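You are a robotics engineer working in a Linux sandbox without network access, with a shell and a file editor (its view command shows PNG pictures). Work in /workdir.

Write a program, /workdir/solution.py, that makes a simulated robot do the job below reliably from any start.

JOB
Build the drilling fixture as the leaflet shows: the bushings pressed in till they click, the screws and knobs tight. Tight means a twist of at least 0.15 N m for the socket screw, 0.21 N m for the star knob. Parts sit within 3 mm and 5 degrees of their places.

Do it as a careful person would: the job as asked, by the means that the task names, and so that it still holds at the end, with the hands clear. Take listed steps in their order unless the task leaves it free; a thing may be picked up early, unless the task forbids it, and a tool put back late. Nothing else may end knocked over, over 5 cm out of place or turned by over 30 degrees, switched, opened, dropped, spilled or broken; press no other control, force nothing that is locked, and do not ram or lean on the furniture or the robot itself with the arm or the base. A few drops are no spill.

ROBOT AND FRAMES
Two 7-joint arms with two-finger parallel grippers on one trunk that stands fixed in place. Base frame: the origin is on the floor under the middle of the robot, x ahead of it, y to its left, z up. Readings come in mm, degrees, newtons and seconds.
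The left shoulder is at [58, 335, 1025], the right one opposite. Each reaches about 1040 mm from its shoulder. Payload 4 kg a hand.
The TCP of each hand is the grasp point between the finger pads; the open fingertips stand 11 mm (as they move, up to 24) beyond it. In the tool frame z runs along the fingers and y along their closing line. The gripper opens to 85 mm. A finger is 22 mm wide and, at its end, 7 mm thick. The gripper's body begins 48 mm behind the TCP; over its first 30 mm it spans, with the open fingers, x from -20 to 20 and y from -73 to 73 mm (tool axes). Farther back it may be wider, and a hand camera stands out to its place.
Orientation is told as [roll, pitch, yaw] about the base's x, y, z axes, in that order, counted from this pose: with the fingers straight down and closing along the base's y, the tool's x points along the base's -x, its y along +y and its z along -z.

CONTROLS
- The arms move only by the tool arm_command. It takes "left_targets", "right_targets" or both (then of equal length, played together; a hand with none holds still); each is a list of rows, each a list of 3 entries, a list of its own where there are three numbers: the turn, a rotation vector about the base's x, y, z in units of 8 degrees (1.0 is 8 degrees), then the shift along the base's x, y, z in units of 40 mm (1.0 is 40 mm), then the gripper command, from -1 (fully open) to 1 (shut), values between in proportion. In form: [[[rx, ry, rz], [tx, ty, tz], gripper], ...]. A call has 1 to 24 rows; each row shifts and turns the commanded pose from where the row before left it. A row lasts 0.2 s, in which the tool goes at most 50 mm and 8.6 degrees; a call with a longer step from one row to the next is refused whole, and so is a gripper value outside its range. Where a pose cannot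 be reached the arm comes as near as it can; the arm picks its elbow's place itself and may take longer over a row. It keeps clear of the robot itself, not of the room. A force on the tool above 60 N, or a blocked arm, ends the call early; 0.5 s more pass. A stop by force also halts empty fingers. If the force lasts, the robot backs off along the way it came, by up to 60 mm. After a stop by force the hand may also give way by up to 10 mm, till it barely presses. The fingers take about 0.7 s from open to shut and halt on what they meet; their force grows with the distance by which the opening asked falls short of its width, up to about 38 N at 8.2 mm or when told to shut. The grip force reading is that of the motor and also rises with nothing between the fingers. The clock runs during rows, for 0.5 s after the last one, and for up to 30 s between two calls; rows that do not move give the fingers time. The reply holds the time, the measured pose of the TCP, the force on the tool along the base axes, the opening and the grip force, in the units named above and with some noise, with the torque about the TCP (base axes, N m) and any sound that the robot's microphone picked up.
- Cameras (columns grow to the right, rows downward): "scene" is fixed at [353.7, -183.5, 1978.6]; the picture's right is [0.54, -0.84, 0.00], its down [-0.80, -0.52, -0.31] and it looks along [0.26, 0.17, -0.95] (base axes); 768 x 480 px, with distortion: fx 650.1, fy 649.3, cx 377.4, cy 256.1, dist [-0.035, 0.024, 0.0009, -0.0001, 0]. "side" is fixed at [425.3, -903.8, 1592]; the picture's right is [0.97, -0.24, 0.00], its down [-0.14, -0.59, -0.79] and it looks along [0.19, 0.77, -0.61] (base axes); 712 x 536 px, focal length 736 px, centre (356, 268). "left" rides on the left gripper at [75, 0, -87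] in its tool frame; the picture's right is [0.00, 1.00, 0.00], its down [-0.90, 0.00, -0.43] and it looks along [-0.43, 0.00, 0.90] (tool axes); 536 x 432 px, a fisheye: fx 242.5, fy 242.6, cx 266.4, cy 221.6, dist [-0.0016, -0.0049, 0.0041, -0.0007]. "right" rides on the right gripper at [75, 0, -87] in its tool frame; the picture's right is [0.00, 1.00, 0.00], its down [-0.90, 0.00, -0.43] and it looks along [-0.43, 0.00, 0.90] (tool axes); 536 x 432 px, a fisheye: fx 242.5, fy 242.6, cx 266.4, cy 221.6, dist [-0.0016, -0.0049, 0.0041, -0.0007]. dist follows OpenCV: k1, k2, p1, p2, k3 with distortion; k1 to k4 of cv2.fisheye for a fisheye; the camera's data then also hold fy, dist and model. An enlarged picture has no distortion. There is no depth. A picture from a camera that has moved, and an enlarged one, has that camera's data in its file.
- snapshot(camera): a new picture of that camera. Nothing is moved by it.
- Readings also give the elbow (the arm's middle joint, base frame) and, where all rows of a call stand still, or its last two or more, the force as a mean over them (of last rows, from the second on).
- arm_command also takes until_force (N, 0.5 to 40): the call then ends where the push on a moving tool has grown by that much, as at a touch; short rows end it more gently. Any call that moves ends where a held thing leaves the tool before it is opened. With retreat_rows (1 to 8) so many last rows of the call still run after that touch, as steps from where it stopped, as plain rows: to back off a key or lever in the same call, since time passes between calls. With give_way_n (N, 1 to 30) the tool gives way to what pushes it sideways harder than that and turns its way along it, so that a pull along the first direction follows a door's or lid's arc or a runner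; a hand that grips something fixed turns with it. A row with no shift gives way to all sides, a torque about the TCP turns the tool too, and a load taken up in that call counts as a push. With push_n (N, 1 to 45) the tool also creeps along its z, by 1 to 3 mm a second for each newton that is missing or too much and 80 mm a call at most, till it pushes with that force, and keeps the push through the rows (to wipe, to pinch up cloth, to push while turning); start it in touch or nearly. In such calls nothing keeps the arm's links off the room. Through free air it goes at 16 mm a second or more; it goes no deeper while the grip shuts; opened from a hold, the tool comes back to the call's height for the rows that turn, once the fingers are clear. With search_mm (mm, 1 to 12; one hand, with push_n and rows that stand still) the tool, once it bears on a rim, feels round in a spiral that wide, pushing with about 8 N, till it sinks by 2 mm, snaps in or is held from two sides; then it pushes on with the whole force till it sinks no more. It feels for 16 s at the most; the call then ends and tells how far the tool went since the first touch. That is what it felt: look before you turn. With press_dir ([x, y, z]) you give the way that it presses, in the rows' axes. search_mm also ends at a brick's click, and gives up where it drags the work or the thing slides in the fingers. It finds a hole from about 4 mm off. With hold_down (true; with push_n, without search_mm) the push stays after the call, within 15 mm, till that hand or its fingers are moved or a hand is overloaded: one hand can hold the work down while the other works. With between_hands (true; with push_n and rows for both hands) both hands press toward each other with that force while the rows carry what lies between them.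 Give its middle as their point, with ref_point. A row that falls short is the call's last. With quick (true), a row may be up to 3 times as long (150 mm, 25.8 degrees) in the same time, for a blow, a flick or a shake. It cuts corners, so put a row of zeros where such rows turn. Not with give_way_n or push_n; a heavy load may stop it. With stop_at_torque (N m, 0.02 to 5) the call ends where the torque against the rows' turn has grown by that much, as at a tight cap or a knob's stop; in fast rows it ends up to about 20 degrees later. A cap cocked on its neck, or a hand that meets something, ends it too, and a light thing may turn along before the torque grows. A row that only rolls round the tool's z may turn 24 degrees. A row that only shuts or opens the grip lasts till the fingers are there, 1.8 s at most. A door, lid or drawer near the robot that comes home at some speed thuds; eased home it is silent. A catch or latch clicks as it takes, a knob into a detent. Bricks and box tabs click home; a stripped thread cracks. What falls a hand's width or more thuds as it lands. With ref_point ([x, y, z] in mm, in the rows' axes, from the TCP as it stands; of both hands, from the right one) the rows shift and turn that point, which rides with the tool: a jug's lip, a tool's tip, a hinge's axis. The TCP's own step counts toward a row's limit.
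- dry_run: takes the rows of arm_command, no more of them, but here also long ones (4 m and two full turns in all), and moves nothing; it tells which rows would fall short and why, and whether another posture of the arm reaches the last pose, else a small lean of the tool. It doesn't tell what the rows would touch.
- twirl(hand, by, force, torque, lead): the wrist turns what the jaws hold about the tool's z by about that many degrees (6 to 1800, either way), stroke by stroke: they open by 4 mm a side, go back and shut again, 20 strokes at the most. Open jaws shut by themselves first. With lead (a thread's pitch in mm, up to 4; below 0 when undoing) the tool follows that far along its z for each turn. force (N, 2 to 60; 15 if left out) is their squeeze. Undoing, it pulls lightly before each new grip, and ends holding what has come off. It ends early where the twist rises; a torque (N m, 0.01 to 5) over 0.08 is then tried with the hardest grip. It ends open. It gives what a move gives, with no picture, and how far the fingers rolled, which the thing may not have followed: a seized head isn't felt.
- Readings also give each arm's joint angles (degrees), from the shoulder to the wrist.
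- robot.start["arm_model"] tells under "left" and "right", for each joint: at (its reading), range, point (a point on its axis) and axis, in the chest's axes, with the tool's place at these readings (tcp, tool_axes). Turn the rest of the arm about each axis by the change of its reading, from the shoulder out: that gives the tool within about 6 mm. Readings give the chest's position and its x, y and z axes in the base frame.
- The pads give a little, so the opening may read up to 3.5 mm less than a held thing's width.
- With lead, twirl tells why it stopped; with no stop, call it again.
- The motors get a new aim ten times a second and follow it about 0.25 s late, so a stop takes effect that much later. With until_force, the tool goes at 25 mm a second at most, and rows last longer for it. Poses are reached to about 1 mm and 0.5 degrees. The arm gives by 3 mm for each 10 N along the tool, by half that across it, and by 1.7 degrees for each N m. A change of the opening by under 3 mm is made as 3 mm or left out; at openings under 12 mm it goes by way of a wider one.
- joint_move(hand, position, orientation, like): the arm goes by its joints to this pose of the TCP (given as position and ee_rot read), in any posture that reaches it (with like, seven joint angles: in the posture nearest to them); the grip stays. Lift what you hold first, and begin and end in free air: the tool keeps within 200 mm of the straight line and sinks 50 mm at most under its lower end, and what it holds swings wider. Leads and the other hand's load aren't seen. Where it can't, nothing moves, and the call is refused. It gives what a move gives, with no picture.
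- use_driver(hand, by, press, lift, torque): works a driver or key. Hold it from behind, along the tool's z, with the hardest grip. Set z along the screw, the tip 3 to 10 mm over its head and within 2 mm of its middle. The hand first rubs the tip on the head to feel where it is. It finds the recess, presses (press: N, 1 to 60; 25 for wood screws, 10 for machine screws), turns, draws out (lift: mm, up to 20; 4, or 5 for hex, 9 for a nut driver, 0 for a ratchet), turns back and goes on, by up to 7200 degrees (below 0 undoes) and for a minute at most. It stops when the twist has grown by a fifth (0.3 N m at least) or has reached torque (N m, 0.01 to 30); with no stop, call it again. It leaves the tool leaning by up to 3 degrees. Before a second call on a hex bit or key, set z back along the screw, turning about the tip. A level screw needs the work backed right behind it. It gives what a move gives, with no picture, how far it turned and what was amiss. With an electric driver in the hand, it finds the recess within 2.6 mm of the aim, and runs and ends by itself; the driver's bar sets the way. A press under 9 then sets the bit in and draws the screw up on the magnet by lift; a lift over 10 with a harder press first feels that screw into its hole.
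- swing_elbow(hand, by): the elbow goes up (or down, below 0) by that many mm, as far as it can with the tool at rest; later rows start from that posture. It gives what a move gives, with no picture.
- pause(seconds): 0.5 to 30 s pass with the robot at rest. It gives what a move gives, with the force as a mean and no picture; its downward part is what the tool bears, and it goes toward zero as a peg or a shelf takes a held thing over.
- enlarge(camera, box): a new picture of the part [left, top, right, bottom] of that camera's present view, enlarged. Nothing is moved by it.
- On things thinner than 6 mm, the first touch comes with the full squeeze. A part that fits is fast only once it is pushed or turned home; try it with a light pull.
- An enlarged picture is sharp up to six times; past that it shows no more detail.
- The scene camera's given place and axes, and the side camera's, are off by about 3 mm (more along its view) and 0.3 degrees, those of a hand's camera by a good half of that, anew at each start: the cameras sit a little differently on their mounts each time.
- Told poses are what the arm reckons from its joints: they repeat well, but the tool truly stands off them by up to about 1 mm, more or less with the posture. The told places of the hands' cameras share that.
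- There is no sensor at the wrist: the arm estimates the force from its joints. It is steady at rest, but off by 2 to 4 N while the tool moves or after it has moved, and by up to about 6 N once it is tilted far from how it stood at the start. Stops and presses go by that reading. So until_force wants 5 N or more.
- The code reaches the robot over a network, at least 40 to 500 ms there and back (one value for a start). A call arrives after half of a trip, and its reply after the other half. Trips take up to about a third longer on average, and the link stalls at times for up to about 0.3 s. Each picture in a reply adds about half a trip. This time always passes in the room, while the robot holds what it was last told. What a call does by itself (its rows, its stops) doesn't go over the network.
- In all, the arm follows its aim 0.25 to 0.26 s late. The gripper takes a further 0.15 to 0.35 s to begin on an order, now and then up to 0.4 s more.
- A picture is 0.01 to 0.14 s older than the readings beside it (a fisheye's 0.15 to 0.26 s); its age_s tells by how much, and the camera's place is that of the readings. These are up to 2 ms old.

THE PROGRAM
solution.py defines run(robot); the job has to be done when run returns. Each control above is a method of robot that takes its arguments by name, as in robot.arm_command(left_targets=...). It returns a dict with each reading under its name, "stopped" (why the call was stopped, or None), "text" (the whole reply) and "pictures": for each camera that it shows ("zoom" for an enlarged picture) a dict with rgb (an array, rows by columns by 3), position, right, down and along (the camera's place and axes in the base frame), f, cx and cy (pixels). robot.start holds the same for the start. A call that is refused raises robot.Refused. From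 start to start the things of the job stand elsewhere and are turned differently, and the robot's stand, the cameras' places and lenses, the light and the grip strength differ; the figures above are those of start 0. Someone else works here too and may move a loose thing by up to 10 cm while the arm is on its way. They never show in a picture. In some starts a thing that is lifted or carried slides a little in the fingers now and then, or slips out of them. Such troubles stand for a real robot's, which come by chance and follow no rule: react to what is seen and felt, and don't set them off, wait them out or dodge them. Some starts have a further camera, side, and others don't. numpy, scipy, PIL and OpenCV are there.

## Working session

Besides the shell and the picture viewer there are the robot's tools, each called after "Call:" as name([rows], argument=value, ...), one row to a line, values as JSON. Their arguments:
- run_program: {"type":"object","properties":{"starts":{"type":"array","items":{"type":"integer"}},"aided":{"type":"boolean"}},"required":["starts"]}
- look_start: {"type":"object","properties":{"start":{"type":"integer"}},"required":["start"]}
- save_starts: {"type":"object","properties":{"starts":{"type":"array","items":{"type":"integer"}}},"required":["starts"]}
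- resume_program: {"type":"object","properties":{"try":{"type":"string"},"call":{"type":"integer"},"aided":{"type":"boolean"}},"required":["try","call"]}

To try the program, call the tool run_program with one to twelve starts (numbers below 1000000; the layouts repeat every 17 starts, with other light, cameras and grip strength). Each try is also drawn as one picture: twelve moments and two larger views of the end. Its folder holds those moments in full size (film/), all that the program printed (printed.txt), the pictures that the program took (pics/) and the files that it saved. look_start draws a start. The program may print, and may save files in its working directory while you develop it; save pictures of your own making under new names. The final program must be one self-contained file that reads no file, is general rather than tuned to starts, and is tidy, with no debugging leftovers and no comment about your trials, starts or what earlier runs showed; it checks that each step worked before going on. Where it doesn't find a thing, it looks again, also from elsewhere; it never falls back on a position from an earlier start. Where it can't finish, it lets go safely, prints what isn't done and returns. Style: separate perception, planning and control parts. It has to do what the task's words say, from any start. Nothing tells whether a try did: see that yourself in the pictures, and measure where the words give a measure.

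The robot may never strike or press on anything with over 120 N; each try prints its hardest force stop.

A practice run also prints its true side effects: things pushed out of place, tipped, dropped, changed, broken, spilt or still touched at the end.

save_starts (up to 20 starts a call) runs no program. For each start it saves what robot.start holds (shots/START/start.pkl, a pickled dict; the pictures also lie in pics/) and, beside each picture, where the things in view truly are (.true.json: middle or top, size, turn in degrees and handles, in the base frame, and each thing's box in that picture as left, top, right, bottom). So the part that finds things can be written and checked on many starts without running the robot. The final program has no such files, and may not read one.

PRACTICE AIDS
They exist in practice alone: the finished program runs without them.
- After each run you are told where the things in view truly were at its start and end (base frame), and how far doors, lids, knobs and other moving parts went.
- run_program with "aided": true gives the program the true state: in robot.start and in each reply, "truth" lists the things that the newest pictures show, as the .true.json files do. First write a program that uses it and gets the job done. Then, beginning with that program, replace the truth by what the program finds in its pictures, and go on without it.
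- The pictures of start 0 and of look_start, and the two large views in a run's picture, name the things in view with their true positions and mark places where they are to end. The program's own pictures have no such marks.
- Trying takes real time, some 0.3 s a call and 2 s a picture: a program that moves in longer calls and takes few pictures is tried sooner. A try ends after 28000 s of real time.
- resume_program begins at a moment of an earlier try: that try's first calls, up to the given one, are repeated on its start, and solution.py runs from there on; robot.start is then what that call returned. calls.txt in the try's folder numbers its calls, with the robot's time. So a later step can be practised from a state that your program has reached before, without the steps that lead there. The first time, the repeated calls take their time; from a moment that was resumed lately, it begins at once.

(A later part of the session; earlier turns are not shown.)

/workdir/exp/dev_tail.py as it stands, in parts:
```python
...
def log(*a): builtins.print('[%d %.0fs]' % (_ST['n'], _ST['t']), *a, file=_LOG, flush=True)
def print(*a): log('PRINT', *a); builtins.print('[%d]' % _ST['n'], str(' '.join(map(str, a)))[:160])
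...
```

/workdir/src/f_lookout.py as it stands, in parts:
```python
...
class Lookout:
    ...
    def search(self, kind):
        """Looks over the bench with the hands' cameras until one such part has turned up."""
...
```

View /workdir/pics/a.png

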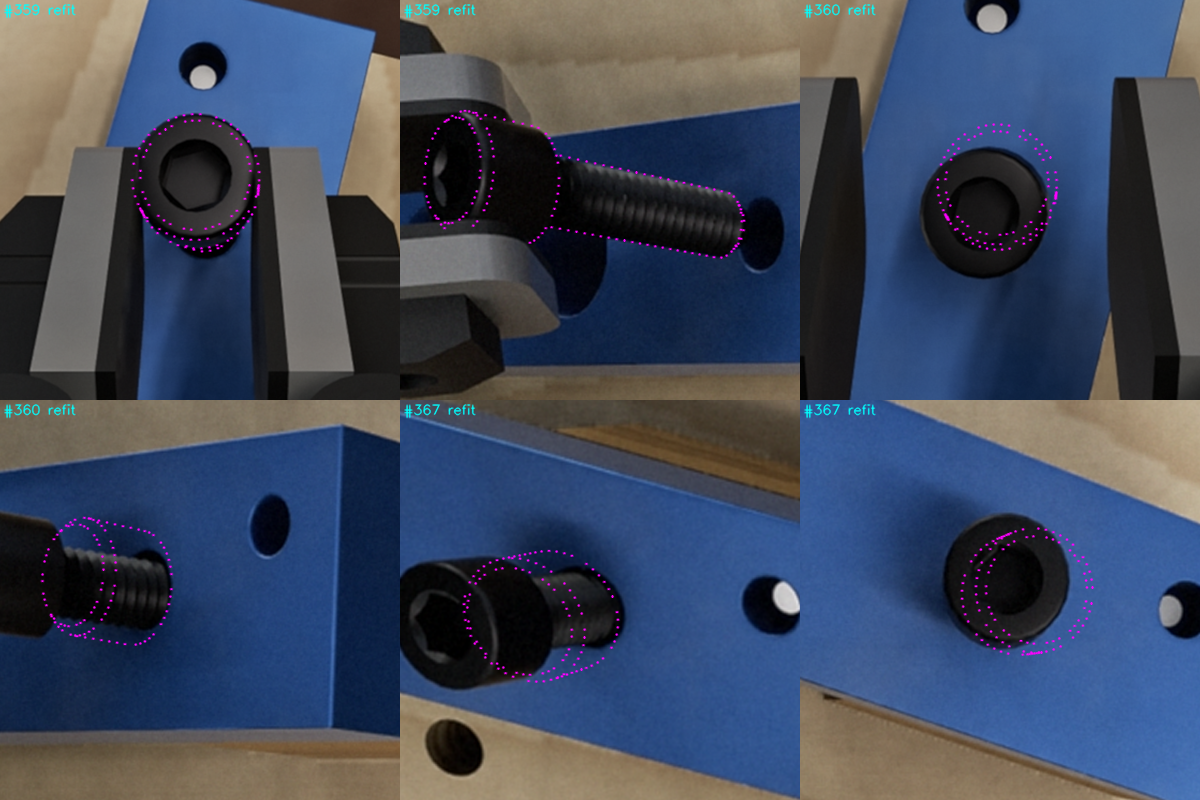

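```bash
cd /workdir; python3 - <<'E'
import glob,re,collections
D=collections.defaultdict(list)
for f in sorted(glob.glob('runs/01[56]*/log.txt')):
    L=open(f).read().split('\n');ctx='';cnt=collections.Counter()
    for i,l in enumerate(L):
        m=re.search(r'>> (insert|press|tighten|slide_base)',l)
        if m: ctx=m[1]
        m=re.search(r'SEATED (.*?) \[(.*?)\]',l)
        if m:
            cnt[ctx,m[1]]+=1
            c=float(re.search(r'refit [a-z ]+ ([0-9.]+)',L[i-1])[1]);k=m[1].split()[-1]
            D[k,ctx,min(cnt[ctx,m[1]],2)].append((c,float(m[2].split()[2])))
import numpy as np
for k in sorted(D):
    a=np.array(D[k]);print(k,len(a),'credit',np.percentile(a[:,0],[0,10,50]).round(2),'h',np.percentile(a[:,1],[0,10,50,90,100]).round(1))
E
W=150 ./L 016_start17 225 286 | grep -E "refit|fit base|plan_tr|PRINT";  W=150 ./L 016_start17 1085 1138 | grep -E "refit|fit base|plan_tr|PRINT"
```

```text
('bridge', 'insert', 1) 12 credit [0.91 0.92 0.93] h [-0.7 -0.7 -0.4 -0.2 -0.1]
('bridge', 'insert', 2) 1 credit [0.93 0.93 0.93] h [-2.4 -2.4 -2.4 -2.4 -2.4]
('bridge', 'slide_base', 1) 5 credit [0.94 0.94 0.97] h [-2.7 -2.7 -1.5 -1.4 -1.4]
('bushing', 'insert', 1) 30 credit [0.66 0.75 0.86] h [0.8 1.  1.2 1.3 1.4]
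('bushing', 'press', 1) 30 credit [0.94 0.95 0.97] h [0.2 0.7 1.  1.4 1.5]
('bushing', 'press', 2) 30 credit [0.82 0.95 0.98] h [-1.2 -0.7 -0.1  0.2  0.5]
('bushing', 'slide_base', 1) 15 credit [0.81 0.91 0.94] h [-2.7 -2.2 -0.5 -0.3 -0.2]
('fence', 'insert', 1) 9 credit [0.68 0.7  0.84] h [-2.7 -1.7 -0.8 -0.3 -0.1]
('fence', 'slide_base', 1) 4 credit [0.75 0.76 0.82] h [-3.2 -3.1 -2.6 -2.4 -2.3]
('knob', 'insert', 1) 16 credit [0.74 0.79 0.87] h [6.7 6.8 7.1 7.2 8. ]
('knob', 'slide_base', 1) 8 credit [0.84 0.87 0.91] h [-2.2 -1.7 -0.6 -0.1 -0.1]
('knob', 'tighten', 1) 16 credit [0.88 0.9  0.95] h [5.8 6.6 6.9 7.2 7.2]
('knob', 'tighten', 2) 16 credit [0.9  0.93 0.94] h [-1.9 -1.1 -0.6 -0.3 -0.3]
('pin', 'insert', 1) 8 credit [0.7  0.75 0.86] h [-0.4 -0.3 -0.   0.1  0.2]
('pin', 'press', 1) 8 credit [0.81 0.87 0.93] h [-2.  -1.9 -1.  -0.4  0. ]
('pin', 'slide_base', 1) 4 credit [0.75 0.77 0.84] h [-1.8 -1.6 -0.6  0.3  0.6]
('screw', 'insert', 1) 21 credit [0.79 0.81 0.85] h [6.6 6.9 7.4 7.6 7.7]
('screw', 'insert', 2) 1 credit [0.92 0.92 0.92] h [7.4 7.4 7.4 7.4 7.4]
('screw', 'slide_base', 1) 10 credit [0.61 0.64 0.89] h [-2.1 -1.7 -0.2  0.3  1.1]
('screw', 'tighten', 1) 20 credit [0.54 0.82 0.88] h [6.  6.7 7.2 7.5 7.7]
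('screw', 'tighten', 2) 25 credit [0.54 0.86 0.9 ] h [-1.1 -0.9 -0.4  0.2  0.7]
[239] #242 fit base [725.1 -50.5 749.5] t0.0 y-0.1 d[ 0.1 -0.47 -0.38] a0.1
[240] #243 fit base [725. -49.4 750.1] t0.1 y-0.0 d[0.03 0.66 0.22] a0.1
[242] #244 refit socket screw 0.83 [706. 29. 847.9] t3.0 y105.4 d[ 0.66 -0.32 0.33] a3.2
[249] #245 refit socket screw 0.87 [705.5 29.8 832.6] t2.5 y105.5 d[-0.2 0.72 -0.29] a2.2
[262] #246 refit socket screw 0.82 [705.3 28.8 833.3] t3.7 y107.1 d[ 0.32 -0.97 0.38] a3.8
[276] #247 refit socket screw 0.90 [705.5 30.6 832.6] t1.0 y107.0 d[-0.4 0.65 -0.29] a1.3
[284] #248 refit socket screw 0.87 [705.7 29.6 833. ] t2.2 y107.1 d[ 0.17 0.32 -0.02] a1.8
[286] PRINT Setback: the left screw does not keep still in the fingers.
[1091] #646 fit base [623.8 -49. 750.2] t0.0 y-1.0 d[0.59 0.09 0.2 ] a0.2
[1092] #647 fit base [623.5 -48.4 749. ] t0.2 y-1.0 d[ 0.22 0.68 -1.04] a0.3
[1094] #648 refit star knob 0.81 [ 672.4 -119.7 824.5] t2.4 y104.0 d[ 0.9 0.05 -0.13] a1.7
[1104] #649 refit star knob 0.73 [ 672.8 -119.4 810.6] t1.9 y104.0 d[ 0.16 -0.18 -0.26] a2.3
[1112] #650 refit star knob 0.75 [ 673.3 -119.7 810.4] t2.5 y103.7 d[0.43 0.02 0.26] a2.4
[1125] #651 refit star knob 0.78 [ 671.9 -119.7 810.3] t0.5 y104.1 d[-0.92 0.2 -0.38] a0.9
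[1135] #652 refit star knob 0.77 [ 672.8 -120.5 810.3] t0.5 y104.5 d[-0.16 -0.62 -0.1 ] a0.4
[1138] PRINT Setback: the right knob does not keep still in the fingers.
```

```bash
cd /workdir; ls; wc -l src/*
```

```text
L
__pycache__
build.sh
ed.py
exp
mont.py
pics
runs
shots
solution.py
src
start0
   217 src/a_geometry.py
   256 src/b_parts.py
   330 src/c_perception.py
   483 src/d_planning.py
   224 src/e_control.py
   274 src/f_lookout.py
   335 src/g_job.py
  2119 total
```

```bash
cd /workdir; cat src/g_job.py
```

```text
class Job:
    def __init__(self, robot):
        self.rig, self.world = Rig(robot), World()
        self.lookout = Lookout(self.rig, self.world)
        self.parts = {}
        self.finished = set()
        self.base_home = None

    @property
    def base(self):
        return self.world.the(BASE).pose

    def build(self):
        self.lookout.get_bearings()
        self.complete(BRIDGE_SEAT)
        for seat in SCREW_SEATS:
            self.persist(partial(self.mount, seat, []), 7)
        self.persist(self.draw_base_near, 6)
        for seat in SEATS[1:]:
            self.complete(seat)

    def complete(self, seat):
        """Mounts a part and presses or turns it home."""
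        tried = []
        fasten = self.tighten if seat.kind in THREADS else self.press
        self.persist(lambda: self.mount(seat, tried) and (seat.rest == 0 or fasten(seat)), 8)

    def persist(self, step, attempts=3):
        """Repeats a step until it tells that it is done; the last of so many setbacks is passed on."""
        for _ in range(attempts + 8):
            try:
                if step():
                    return
            except Setback as setback:
                print(f"Setback: {setback}.")
                attempts -= 1
                self.let_go()
                if attempts == 0:
                    raise
                with suppress(Setback):
                    self.lookout.review_base()
        raise Setback("a step leads nowhere")

    def let_go(self):
        """Lays down what the hands hold and takes them off the work."""
        for hand in self.rig.hands:
            if hand.load is not None and hand.holds_something():
                with suppress(Setback):
                    hand.partner.retire(self.world)
                with suppress(Setback):
                    self.lay_down(hand, plan_put_aside(hand.arm, hand.load, hand.grasp, hand.origin, self.world))
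            self.world.forget(hand.load)
            hand.load = None
            with suppress(Setback):
                if hand.holds_something():
                    hand.set_opening(hand.gap + 9)
                if hand_room(hand.pose, max(hand.gap, 0), self.world) < 25:
                    hand.rise()

    def mount(self, seat, tried):
        """Takes a part to its seat or, failing that, to a better place; tells whether it is seated."""
        if seat in self.parts:
            return True
        self.lookout.review()
        if not self.world.loose(seat.kind):
            self.lookout.search(seat.kind)

        def claim(thing):
            x, y, _ = apply(inverse(self.base), thing.middle)
            return abs(x) < 75 and abs(y) < 120, y * seat.place[1]

        thing = max(self.world.loose(seat.kind), key=claim)
        hand, transfer = self.fetch(thing, seat.pose(self.base, seat.release), tried)
        if transfer.fitting:
            self.insert(hand, seat, transfer.put)
        else:
            self.lay_down(hand, transfer.put)
        return transfer.fitting

    def fetch(self, thing, goal, tried, keep_free=()):
        """Measures a part, plans its next transfer and picks it up."""
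        arm = plan_transfer(thing, goal, self.world, self.rig.arms, keep_free, tried).arm
        self.lookout.clear_view()
        self.lookout.measure(thing, self.rig.hand_of(arm) if arm else self.lookout.nearest_hand(thing.middle))
        transfer = plan_transfer(thing, goal, self.world, self.rig.arms, keep_free, tried)
        if transfer.arm is None:
            if not thing.kind.small and not keep_free:
                self.persist(self.draw_base_near)
            self.push(thing, free_runs(thing, self.world))
            raise Setback(f"the fingers cannot get at the {thing.kind.name}")
        hand, grasp = self.rig.hand_of(transfer.arm), transfer.grasp
        tried.append(transfer.pick)
        hand.partner.retire(self.world)
        hand.set_opening(grasp.opening)
        hand.travel(shifted(transfer.pick, HOVER * UP), self.world)
        thing.pose = self.lookout.confirm(thing, hand) @ transfer.pick @ inverse(grasp.tool)
        self.take_hold(hand, thing.pose @ grasp.tool, apply(thing.pose, thing.kind.shape.corners)[:, 2].max())
        if not (0.5 * grasp.width if transfer.fitting else 5) < hand.gap < grasp.opening - 1:
            raise Setback(f"the fingers missed the {thing.kind.name}")
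        hand.load, hand.grasp, hand.origin = thing, replace(grasp, tool=inverse(thing.pose) @ hand.pose), thing.pose
        hand.rise()
        tried.append(transfer.put)
        return hand, transfer

    @staticmethod
    def reach_down(hand, tool, top):
        """Lowers the open fingers past the top of a thing to a pose."""
        tips = apply(tool, [(x, 0, tip_reach(hand.gap)) for x in (-11, 11)])
        above = shifted(tool, np.clip(top + 3 - tips[:, 2].min(), 0, HOVER) * UP)
        if hand.creep(above, 5):
            hand.trim(above, apply(above, 20 * UP))
            hand.creep(tool)
        if pose_gap(hand.pose, tool)[0] > 2.5:
            raise Setback("the fingers met something on their way down")

    def take_hold(self, hand, tool, top):
        self.reach_down(hand, tool, top)
        hand.set_opening(0)

    def lay_down(self, hand, tool):
        if tool is None:
            raise Setback("there is no room to lay a part down")
        thing = hand.load
        hand.travel(shifted(tool, HOVER * UP), self.world)
        if hand.creep(shifted(tool, 15 * UP), 5):
            hand.creep(shifted(tool, -1.2 * UP))
        hand.set_opening(hand.gap + 9)
        thing.pose = self.world.without(thing).settle(thing.kind, thing.pose)
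        hand.rise()

    def insert(self, hand, seat, tool):
        """Brings the held part over its seat, lines it up under the eyes of both hands and lets it in."""
        thing, lookout = hand.load, self.lookout
        hand.travel(shifted(tool, (seat.entry + 18 - seat.release) * UP), self.world)
        lookout.post_watcher(hand, seat.pose(self.base, seat.entry)[:3, 3])
        for aside in (0 * EX, 0 * EX, *(0.9 * bearing(azimuth, 90) for azimuth in (0, 180, 90, 270))):
            base = lookout.base_seen_by(hand)
            agreed = base @ inverse(lookout.base_seen_by(hand.partner))
            self.line_up(hand, seat, shifted(base, aside), agreed)
            hand.creep(shifted(hand.pose, (seat.pose(base, seat.release) - thing.pose)[2, 3] * UP), 1.5, 11)
            height = (thing.pose - seat.pose(base))[2, 3]
            if height < max(seat.release + 2, seat.entry - 5 if seat.kind.small else 0):
                break
            hand.rise(seat.entry + 6 - height)
        else:
            raise Setback(f"the {seat.name} does not go in")
        hand.set_opening(hand.gap + 9)
        hand.rise(30)
        thing.pose = shifted(thing.pose, (min(seat.rest, height) - height) * UP)
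        thing.built_in, self.parts[seat] = True, thing
        self.check_seated(seat, lookout.pair_of_views(thing, hand, agreed), base)
        if seat.rest == 0:
            self.finished.add(seat)

    def check_seated(self, seat, views, base):
        """The pose over its seat of a mounted part; one that is not there counts as loose again."""
        thing = self.parts[seat]
        over = self.lookout.seated(seat, thing, views, base)
        if over is None:
            over = self.lookout.inspect(seat, thing)
        if over is None:
            self.world.forget(self.parts.pop(seat))
            self.finished.discard(seat)
            raise Setback(f"the {seat.name} is not in its seat")
        thing.pose = seat.pose(self.base) @ over
        return over

    def line_up(self, hand, seat, base, agreed):
        """Moves the held part until both cameras show it just over its seat."""
        thing = hand.load
        ends = np.outer((1, -1), EY * (0 if seat.kind.small else 90)) + thing.kind.shape.corners[:, 2].min() * UP
        for _ in range(5):
            self.lookout.measure_load(hand, agreed)
            wanted = upright_like(thing.pose, seat.pose(base, seat.entry + 4), seat.kind)
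            miss = apply(thing.pose, ends) - apply(wanted, ends)
            if np.linalg.norm(miss * (1, 1, 0.4), axis=1).max() < 0.65 and pose_gap(thing.pose, wanted)[1] < 1.5:
                return
            tool = wanted @ hand.grasp.tool
            lowest = shifted(tool, (seat.release - seat.entry - 4) * UP)
            if hand_room(lowest, hand.gap, self.world.without(thing)) < -1 or hand.falls_short([tool, lowest]):
                raise Setback(f"the {seat.name} sits badly in the fingers")
            hand.glide(shifted(tool, max(miss[:, 2].min() - 3, 0) * UP), 8)
            hand.trim(tool, apply(wanted, ends))
        raise Setback(f"the {seat.name} does not keep still in the fingers")

    def draw_base_near(self):
        """Slides the base to where the upright hands reach all of it, after clearing the way."""
        self.lookout.review()
        if self.base_home is None:
            self.base_home = self.base
        return self.slide_base(plan_work_place(self.world, self.rig.arms), 12)

    def put_base_back(self, tolerances):
        self.lookout.review()
        return self.slide_base(self.base_home, next(tolerances))

    def slide_base(self, goal, tolerance):
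        """Moves a part out of the base's way or else the base by its bridge; tells whether it was there."""
        if mismatch(BASE, self.base, goal) < tolerance:
            return True
        swept = [Thing(BASE, pose) for pose in line(self.base, goal, 50)]
        for thing in [t for kind in PARTS for t in self.world.loose(kind)]:
            if room(apply(thing.pose, thing.kind.shape.points), World(swept)) < 8:
                hand, transfer = self.fetch(thing, None, [], swept)
                self.lay_down(hand, transfer.put)
                return False
        bridge = self.parts.get(BRIDGE_SEAT)
        if bridge is None:
            self.push(self.world.the(BASE), [(goal - self.base)[0, 3] * self.base[:3, 0]])
            return True
        transfer = plan_slide(bridge, goal @ inverse(self.base), self.world, self.rig.arms)
        if transfer.arm is None:
            raise Setback("the fingers cannot get at the bridge")
        hand = self.rig.hand_of(transfer.arm)
        hand.set_opening(transfer.grasp.opening)
        hand.travel(shifted(transfer.pick, HOVER * UP), self.world)
        self.take_hold(hand, transfer.pick, bridge.pose[2, 3] + 26)
        start = hand.pose
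        lag = 3.2 * unit((goal - self.base)[:3, 3])
        hand.creep(shifted(goal @ inverse(self.base) @ start, lag), 5, 22)
        self.world.move_base(levelled(hand.pose @ inverse(start) @ self.base))
        hand.set_opening(transfer.grasp.opening + 4)
        hand.rise()
        return False

    def push(self, thing, shifts):
        """Pushes a thing with shut fingers by the first of some shifts for which there is room."""
        plans = ((shift, plan_push(thing, shift, self.world, self.rig.arms)) for shift in shifts)
        shift, plan = next(((shift, plan) for shift, plan in plans if plan), (None, None))
        if plan is None:
            raise Setback(f"the {thing.kind.name} cannot be pushed along")
        arm, start, end = plan
        hand = self.rig.hand_of(arm)
        hand.partner.retire(self.world)
        hand.set_opening(0)
        hand.travel(shifted(start, HOVER * UP), self.world)
        if hand.creep(start, 4):
            hand.creep(end, 4, 20)
            thing.pose = shifted(thing.pose, shift + (hand.pose - end)[:3, 3] * (1, 1, 0))
            hand.glide(shifted(hand.pose, -4 * unit(shift)))
        hand.rise()

    def hover_over(self, seat, opening):
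        """Brings a hand upright over a seated part; gives the hand, and the part's pose and height as it sees them."""
        thing = self.parts[seat]
        hand = self.lookout.nearest_hand(thing.middle)
        above = hand.arm.aimed(seat.pose(self.base, seat.kind.shape.top + 58)[:3, 3], -UP, 0)
        hand.partner.retire(self.world)
        hand.set_opening(opening)
        hand.travel(above, self.world)
        base = self.lookout.base_seen_by(hand)
        self.lookout.note_base(base)
        over = self.check_seated(seat, [hand.camera.look_at(thing)], base)
        hand.travel(above, self.world)
        return hand, seat.pose(base) @ over, over[2, 3]

    def press(self, seat):
        """Presses a bushing till it clicks, or the pin till it is down; tells whether it is home."""
        hand, pose, height = self.hover_over(seat, 0)
        if height < 0.8 and (seat in self.finished or seat.kind is PIN):
            self.finished.add(seat)
            return True
        top = apply(pose, seat.kind.shape.top * UP)
        touching = hand.arm.aimed(top + tip_reach(0) * UP, -UP, 0)
        hand.glide(shifted(touching, 5 * UP), 10)
        clicks = self.rig.clicks
        hand.creep(shifted(touching, -(height + 5) * UP), 1.5)
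        for force in (25, 45, 45):
            if self.rig.clicks == clicks:
                hand.follow([hand.pose] * 10, push_n=force)
        for _ in range(4):
            if self.rig.clicks == clicks and hand.reading("contact_force")[2] < 53:
                hand.follow([shifted(hand.pose, -1.2 * UP)] * 3)
        hand.rise()
        if self.rig.clicks > clicks:
            self.finished.add(seat)
        elif seat.kind is not PIN:
            raise Setback(f"the {seat.name} has not clicked")
        return False

    def tighten(self, seat):
        """Turns a screw or a knob down its thread; tells whether it is down and has borne its twist."""
        thread = THREADS[seat.kind]
        hand, pose, height = self.hover_over(seat, seat.kind.shape.size[0] + 9)
        if height < 2.5 and seat in self.finished:
            return True
        self.finished.discard(seat)
        top = apply(pose, seat.kind.shape.top * UP)
        tool = pose_of(top + (tip_reach(thread.width) - thread.depth) * UP, levelled(pose)[:3, :3] @ FINGERS_DOWN)
        tool = min((turned(tool, turn(spin * UP)) for spin in range(0, 360, 60)), key=lambda t: abs(hand.arm.twist(t)))
        hand.glide(shifted(tool, 25 * UP))
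        self.reach_down(hand, tool, top[2])
        run = 0
        while run < height + 1.2 * thread.pitch:
            rolled, resists = hand.twirl(by=900, force=30, lead=thread.pitch, torque=0.33)
            run = np.inf if resists else run + rolled / 360 * thread.pitch
            upright = turned(hand.pose, swing(hand.pose[:3, 2], -UP))[:3, :3]
            hand.creep(pose_of(tool[:3, 3] - min(run, max(height, 0)) * UP, upright))
        if seat.kind is SCREW:
            hand.twirl(by=200, force=60, torque=0.4)
        twists = [0, 0]
        while len(twists) < 13 and twists[-2] < thread.tight + 0.03:
            twists = sorted(twists + [hand.twist_borne(6 if seat.kind is SCREW else 3)])
        hand.rise()
        if twists[-2] < thread.tight:
            raise Setback(f"the {seat.name} bears only {twists[-2]:.2f} N m")
        print(f"The {seat.name} bears {twists[-2]:.2f} N m.")
        self.finished.add(seat)
        return False

    def finish(self):
        """Puts the base back, takes the hands clear and looks the fixture over."""
        if self.base_home is not None:
            try:
                self.persist(partial(self.put_base_back, itertools.count(2.0)))
            except Setback:
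                print("Not done: the base is not back in its place.")
        for seat, thing in list(self.parts.items()):
            with suppress(Setback):
                self.lookout.clear_view()
                self.check_seated(seat, [self.rig.overhead.look_at(thing)], self.base)
        with suppress(Setback):
            self.lookout.clear_view()
        undone = [seat.name for seat in SEATS if seat not in self.finished]
        print(f"Not done: {', '.join(undone)}." if undone else "The drilling fixture is built.")


def run(robot):
    job = Job(robot)
    try:
        job.build()
    except Setback as setback:
        print(f"Giving up: {setback}.")
        job.let_go()
    job.finish()
```

```bash
cd /workdir; cat src/f_lookout.py
```

```text
# ======================================================================================
# The job: keeping track of things, and building the fixture
# ======================================================================================


def near_to(wanted, weight=0.05):
    return lambda direction: weight * angle_between(direction, wanted)


class Lookout:
    """Points the cameras and keeps the world up to date."""

    def __init__(self, rig, world):
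        self.rig, self.world = rig, world
        self.mirages = []

    def nearest_hand(self, point):
        return min(self.rig.hands, key=lambda hand: length(hand.arm.shoulder - point))

    def clear_view(self):
        for hand in self.rig.hands:
            hand.retire(self.world)

    def get_bearings(self):
        """Finds the base, the board and the leaflet, and corrects all cameras on the base."""
        ahead = np.mean([arm.shoulder for arm in self.rig.arms], axis=0) + (650, 0, -275)
        self.world.add(BENCH, pose_of(ahead + 150 * UP))
        self.clear_view()
        base, overview = self.find_base(ahead)
        self.world.things = [Thing(BENCH, shifted(base.pose, -9 * UP))]
        for kind, within in ((BOARD, 160), (LEAFLET, 600)):
            sightings = find(kind, overview, World(self.world.things[:1]), base.middle, within)
            if sightings and sightings[0][0] > 0.45:
                self.world.add(kind, levelled(sightings[0][1]))
            elif kind is BOARD:
                raise Setback("the parts board is nowhere to be seen")
        self.world.things.append(base)
        seen = [self.calibrate(hand) for hand in self.rig.hands]
        correction = shifted(seen[0], (seen[1] - seen[0])[:3, 3] / 2) @ inverse(base.pose)
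        overhead = self.rig.overhead
        overview.camera = correction @ overview.camera
        overhead.error = inverse(overhead.mount) @ overview.camera
        base.pose = correction @ base.pose
        for thing, depth in zip(self.world.things[1:-1], (0, 9)):
            guess = correction @ thing.pose
            sight = guess[:3, 3] - overview.eye
            guess = shifted(guess, sight * (base.pose[2, 3] - depth - guess[2, 3]) / sight[2])
            thing.pose = fit(thing.kind, guess, [overhead.look_at(thing)], spread((6, 6, 0), 0, 2), 12, [base])
        self.world.the(BENCH).pose = shifted(self.world.the(BOARD).pose, -9 * UP)

    def find_base(self, ahead):
        overhead = self.rig.overhead
        for height in (0, 45, -45, 90, -90):
            overview = overhead.look(ahead, 900)
            bench = World([Thing(BENCH, pose_of(ahead + height * UP))])
            sightings = find(BASE, overview, bench, ahead, 420)
            if sightings:
                view = overhead.look_at(Thing(BASE, sightings[0][1]))
                poses = [fit(BASE, turned(levelled(sightings[0][1]), turn(flip * UP)), [view],
                             spread((8, 8, 25), 0, 2), 8) for flip in (0, 180)]
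                pose = max(poses, key=lambda p: agreement(BASE, p, [view]))
                if agreement(BASE, pose, [view]) > LIKELY:
                    return Thing(BASE, pose), overview
        raise Setback("the fixture's base is nowhere to be seen")

    def calibrate(self, hand):
        """Corrects a hand's camera from views of the base, and tells where that camera has the base."""
        base = self.world.the(BASE)
        toward = hand.arm.shoulder - base.middle
        azimuth = np.degrees(np.arctan2(toward[1], toward[0]))
        cameras, seen = [], []
        for aside, slope, twist in ((0, 15, -100), (75, 45, -30), (-75, 45, 30), (0, 15, 100),
                                    (40, 30, 70), (-40, 30, -70)):
            if len(seen) < 4:
                hand.go_to_see(base.middle, 110, near_to(bearing(azimuth + aside, slope)), self.world, twists=[twist])
                view = hand.camera.look_at(base)
                pose = fit(BASE, base.pose, [view], spread(8, 0.5, 1), 16)
                if agreement(BASE, pose, [view]) > 0.62:
                    cameras.append(view.camera)
                    seen.append(pose)
        if len(seen) < 3:
            raise Setback(f"the {hand.name} camera does not make out the base")
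        hand.camera.error, pose = solve_mount(cameras, seen)
        hand.retire(self.world)
        return pose

    def missing(self, kind):
        return PARTS[kind] - sum(thing.kind is kind for thing in self.world.things)

    def review(self):
        """Checks from overhead that the loose things are where they were, and seeks those that are not."""
        self.review_base()
        for thing in [t for kind in PARTS for t in self.world.loose(kind)]:
            view, others = self.rig.overhead.look_at(thing), self.world.without(thing).things
            if Outline(thing.kind, thing.pose, view, others).share_shown > 0.5:
                pose = fit(thing.kind, thing.pose, [view], spread((2, 2, 0), 1, 2), 4, others)
                if credit(thing.kind, pose, [view], others) < 0.6:
                    self.world.forget(thing)
        wanted = [kind for kind in PARTS if self.missing(kind)]
        if wanted:
            centres = [c for c in self.tiles(220, 260) if np.ptp(self.rig.overhead.frame(c, 170), axis=0).min() > 60]
            views = [self.rig.overhead.look(centre, 170) for centre in centres]
            for kind in wanted:
                self.take_in(kind, views, self.rig.overhead)

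    def review_base(self):
        self.clear_view()
        base = self.world.the(BASE)
        built = [thing for thing in self.world.things if thing.built_in]
        view = self.rig.overhead.look_at(base, 30)
        trust, pose = refit(BASE, base.pose, [view], spread((8, 8, 0), 0, 4), built)
        if trust < LIKELY:
            bench = World([Thing(BENCH, base.pose)])
            trust, pose = max(find(BASE, self.rig.overhead.look_at(base, 160), bench), default=(0, None),
                              key=lambda sighting: sighting[0])
            if trust < 0.45:
                raise Setback("the fixture's base is not where it was")
        self.note_base(pose)

    def note_base(self, pose):
        """Takes a sighting of the base as its new place if it has plainly moved."""
        known = self.world.the(BASE).pose
        pose = levelled(shifted(pose, (known - pose)[2, 3] * UP))
        if mismatch(BASE, pose, known) > 1.5:
            self.world.move_base(pose)

    def tiles(self, depth, width):
        """Points spread over the bench around the board, the nearest to its middle first."""
        points = [(x, y, 0) for x in np.arange(-210 + depth / 2, 230, depth) for y in np.arange(-2, 2.1) * width]
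        return apply(self.world.the(BOARD).pose, sorted(points, key=length))

    def take_in(self, kind, views, camera):
        """Adds to the world what the views show of a kind and a closer look bears out."""
        sightings = sorted((s for view in views for s in find(kind, view, self.world)), key=lambda s: -s[0])
        checked, confirmed = [], []
        for trust, pose in sightings:
            middle = apply(pose, kind.shape.middle)
            enough = sum(t > 0.7 for t, _ in confirmed) >= self.missing(kind)
            if trust < 0.35 or enough or len(checked) == self.missing(kind) + 3:
                break
            if all(length((middle - other)[:2]) > min(kind.shape.radius, 25) for other in checked):
                checked.append(middle)
                closer = find(kind, camera.look_at(Thing(kind, pose), 20), self.world, middle, 35)
                confirmed += closer[:1]
        for trust, pose in sorted(confirmed, key=lambda s: -s[0]):
            thing = Thing(kind, pose)
            doubted = sum(m.kind is kind and length(m.middle - thing.middle) < 10 for m in self.mirages)
            parts = World(t for t in self.world.things if t.kind.small or t.kind is kind)
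            if (self.missing(kind) and trust > LIKELY + 0.1 * doubted
                    and room(apply(pose, kind.shape.points), parts) > -2):
                self.world.things.append(thing)

    def search(self, kind):
        """Looks over the bench with the hands' cameras until one such part has turned up."""
        for side, centre in itertools.product((70, -70), self.tiles(220, 210)):
            hand = self.nearest_hand(centre)
            hand.partner.retire(self.world)
            with suppress(Setback):
                hand.go_to_see(centre, 110, near_to(bearing(180 + side, 20)), self.world)
                self.take_in(kind, [hand.camera.look(centre, 170)], hand.camera)
            if self.world.loose(kind):
                return
        raise Setback(f"no {kind.name} is to be seen")

    def views_around(self, thing, hand):
        """Two views of a thing from different sides."""
        views = []

        def dislike(direction):
            apart = sum(abs(angle_between(direction, view.eye - thing.middle) - 45) for view in views)
            return (apart + 0.5 * abs(angle_between(direction, UP) - 25)) / 15

        for _ in range(2):
            hand.go_to_see(thing.middle, thing.kind.shape.radius, dislike, self.world, self.world.without(thing).things)
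            views.append(hand.camera.look_at(thing, 28))
        return views

    def measure(self, thing, hand):
        """Takes the pose of a loose part with the camera of the hand that is to fetch it."""
        kind, others = thing.kind, self.world.without(thing)
        views = self.views_around(thing, hand)
        doubt = spread(3, 6, 6) if kind.small else spread(3, (2, 5), 2, thing.pose[:3, :3])
        starts = [thing.pose] + [pose for _, pose in find(kind, views[0], others, thing.middle, 30)[:2]]
        if not kind.small:
            starts += [start @ pose_of(-4 * UP, turn(roll * EY)) for start in starts for roll in (-18, 18)]
        poses = [fit(kind, start, views, doubt, 5 if kind.small else 8, others.things) for start in starts]
        best = max(poses, key=lambda pose: credit(kind, pose, views, others.things))
        trust, pose = refit(kind, best, views, doubt, others.things)
        if trust < LIKELY:
            self.world.forget(thing)
            self.mirages.append(thing)
            raise Setback(f"the {kind.name} is not where it was seen")
        thing.pose = self.rested(kind, pose, others)
        if kind.small:
            board = self.world.the(BOARD)
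            board.pose = fit(BOARD, board.pose, views, spread((0.3, 0.3, 0), 0, 0), 2, self.world.without(board).things)

    @staticmethod
    def rested(kind, pose, world):
        """A measured pose, put right by the surface under it if it fairly agrees with that."""
        rest = world.settle(kind, levelled(pose) if angle_between(pose[:3, 2], UP) < 2.5 else pose)
        return rest if mismatch(kind, rest, pose) < 2 else pose

    def confirm(self, thing, hand):
        """A last look from over a grasp; gives the small change that puts the part's pose right."""
        others = self.world.without(thing).things
        view = hand.camera.look_at(thing)
        pose = fit(thing.kind, thing.pose, [view], spread((1, 1, 0), 0, 0.5), 3, others)
        hidden = Outline(thing.kind, pose, view, others).share_shown < 0.35
        if not hidden and credit(thing.kind, pose, [view], others) < 0.45:
            self.world.forget(thing)
            raise Setback(f"the {thing.kind.name} is no longer where it was")
        return np.eye(4) if hidden else pose @ inverse(thing.pose)

    def measure_load(self, hand, agreed):
        """Finds out how a part sits in the fingers, between which it may have slid or swung."""
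        thing, axes = hand.load, hand.pose[:3, :3]
        doubt = spread((3, 0.7, 3), (1, 10), 1, axes) if thing.kind.small else spread((4, 0.7, 3), (1, 3), 0.5, axes)
        trust, pose = refit(thing.kind, thing.pose, self.pair_of_views(thing, hand, agreed), doubt,
                            self.world.without(thing).things)
        if trust < 0.45:
            raise Setback(f"the {thing.kind.name} cannot be made out in the fingers")
        thing.pose, hand.grasp = pose, replace(hand.grasp, tool=inverse(pose) @ hand.pose)

    def base_seen_by(self, hand):
        """The base's pose as a hand's camera has it from where that hand stands."""
        base = self.world.the(BASE)
        others = self.world.without(base).things
        view = hand.camera.look_at(base, 0)
        pose = fit(BASE, base.pose, [view], spread((2, 2, 1), 0.15, 0.7), 7, others)
        outline = Outline(BASE, pose, view, others)
        if outline.share_shown < 0.08:
            return base.pose
        if outline.agreement() < 0.6:
            view = hand.camera.look_at(base, 60)
            trust, pose = refit(BASE, pose, [view], spread((12, 12, 0.5), 0.1, 5), others)
            if trust < 0.5:
                raise Setback("the fixture's base is not where it was")
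        return pose

    def post_watcher(self, hand, point):
        """Puts the other hand where it sees a point from a second side."""
        own = unit(hand.camera.pose[:3, 3] - point)

        def dislike(direction):
            return 3 * (direction @ own) ** 2 + abs(angle_between(direction, UP) - 58) / 25

        screens = [t for t in self.world.things if t is not hand.load] + [Thing(gripper(round(hand.gap)), hand.pose)]
        hand.partner.go_to_see(point, 59 if hand.load.kind.small else 130, dislike, self.world, screens)

    @staticmethod
    def pair_of_views(thing, hand, agreed):
        """Views of a thing from both hands; agreed takes the partner's reckoning over into the hand's."""
        views = [hand.camera.look_at(thing), hand.partner.camera.look_at(thing)]
        views[1].camera = agreed @ views[1].camera
        return views

    def seated(self, seat, thing, views, base):
        """The pose over its seat of a part that the views show in that seat, or None."""
        doubt = spread((0.05, 0.05, 3), 0.2, 12) if seat.kind.small else spread((0.5, 0.5, 2), 1, 0.3)
        guess = upright_like(thing.pose, seat.pose(base, (thing.pose - seat.pose(base))[2, 3]), seat.kind)
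        trust, pose = refit(seat.kind, guess, views, doubt, self.world.without(thing).things)
        over = inverse(seat.pose(base)) @ pose
        in_place = length(over[:2, 3]) < 2 and angle_between(over[:3, 2], UP) < 5 and over[2, 3] < seat.entry - 2
        return over if trust > 0.5 and in_place else None

    def inspect(self, seat, thing):
        """Like seated, but from two close views that are taken for the purpose."""
        self.review_base()
        hand = self.nearest_hand(thing.middle)
        views = self.views_around(thing, hand)
        return self.seated(seat, thing, views, self.base_seen_by(hand))
```

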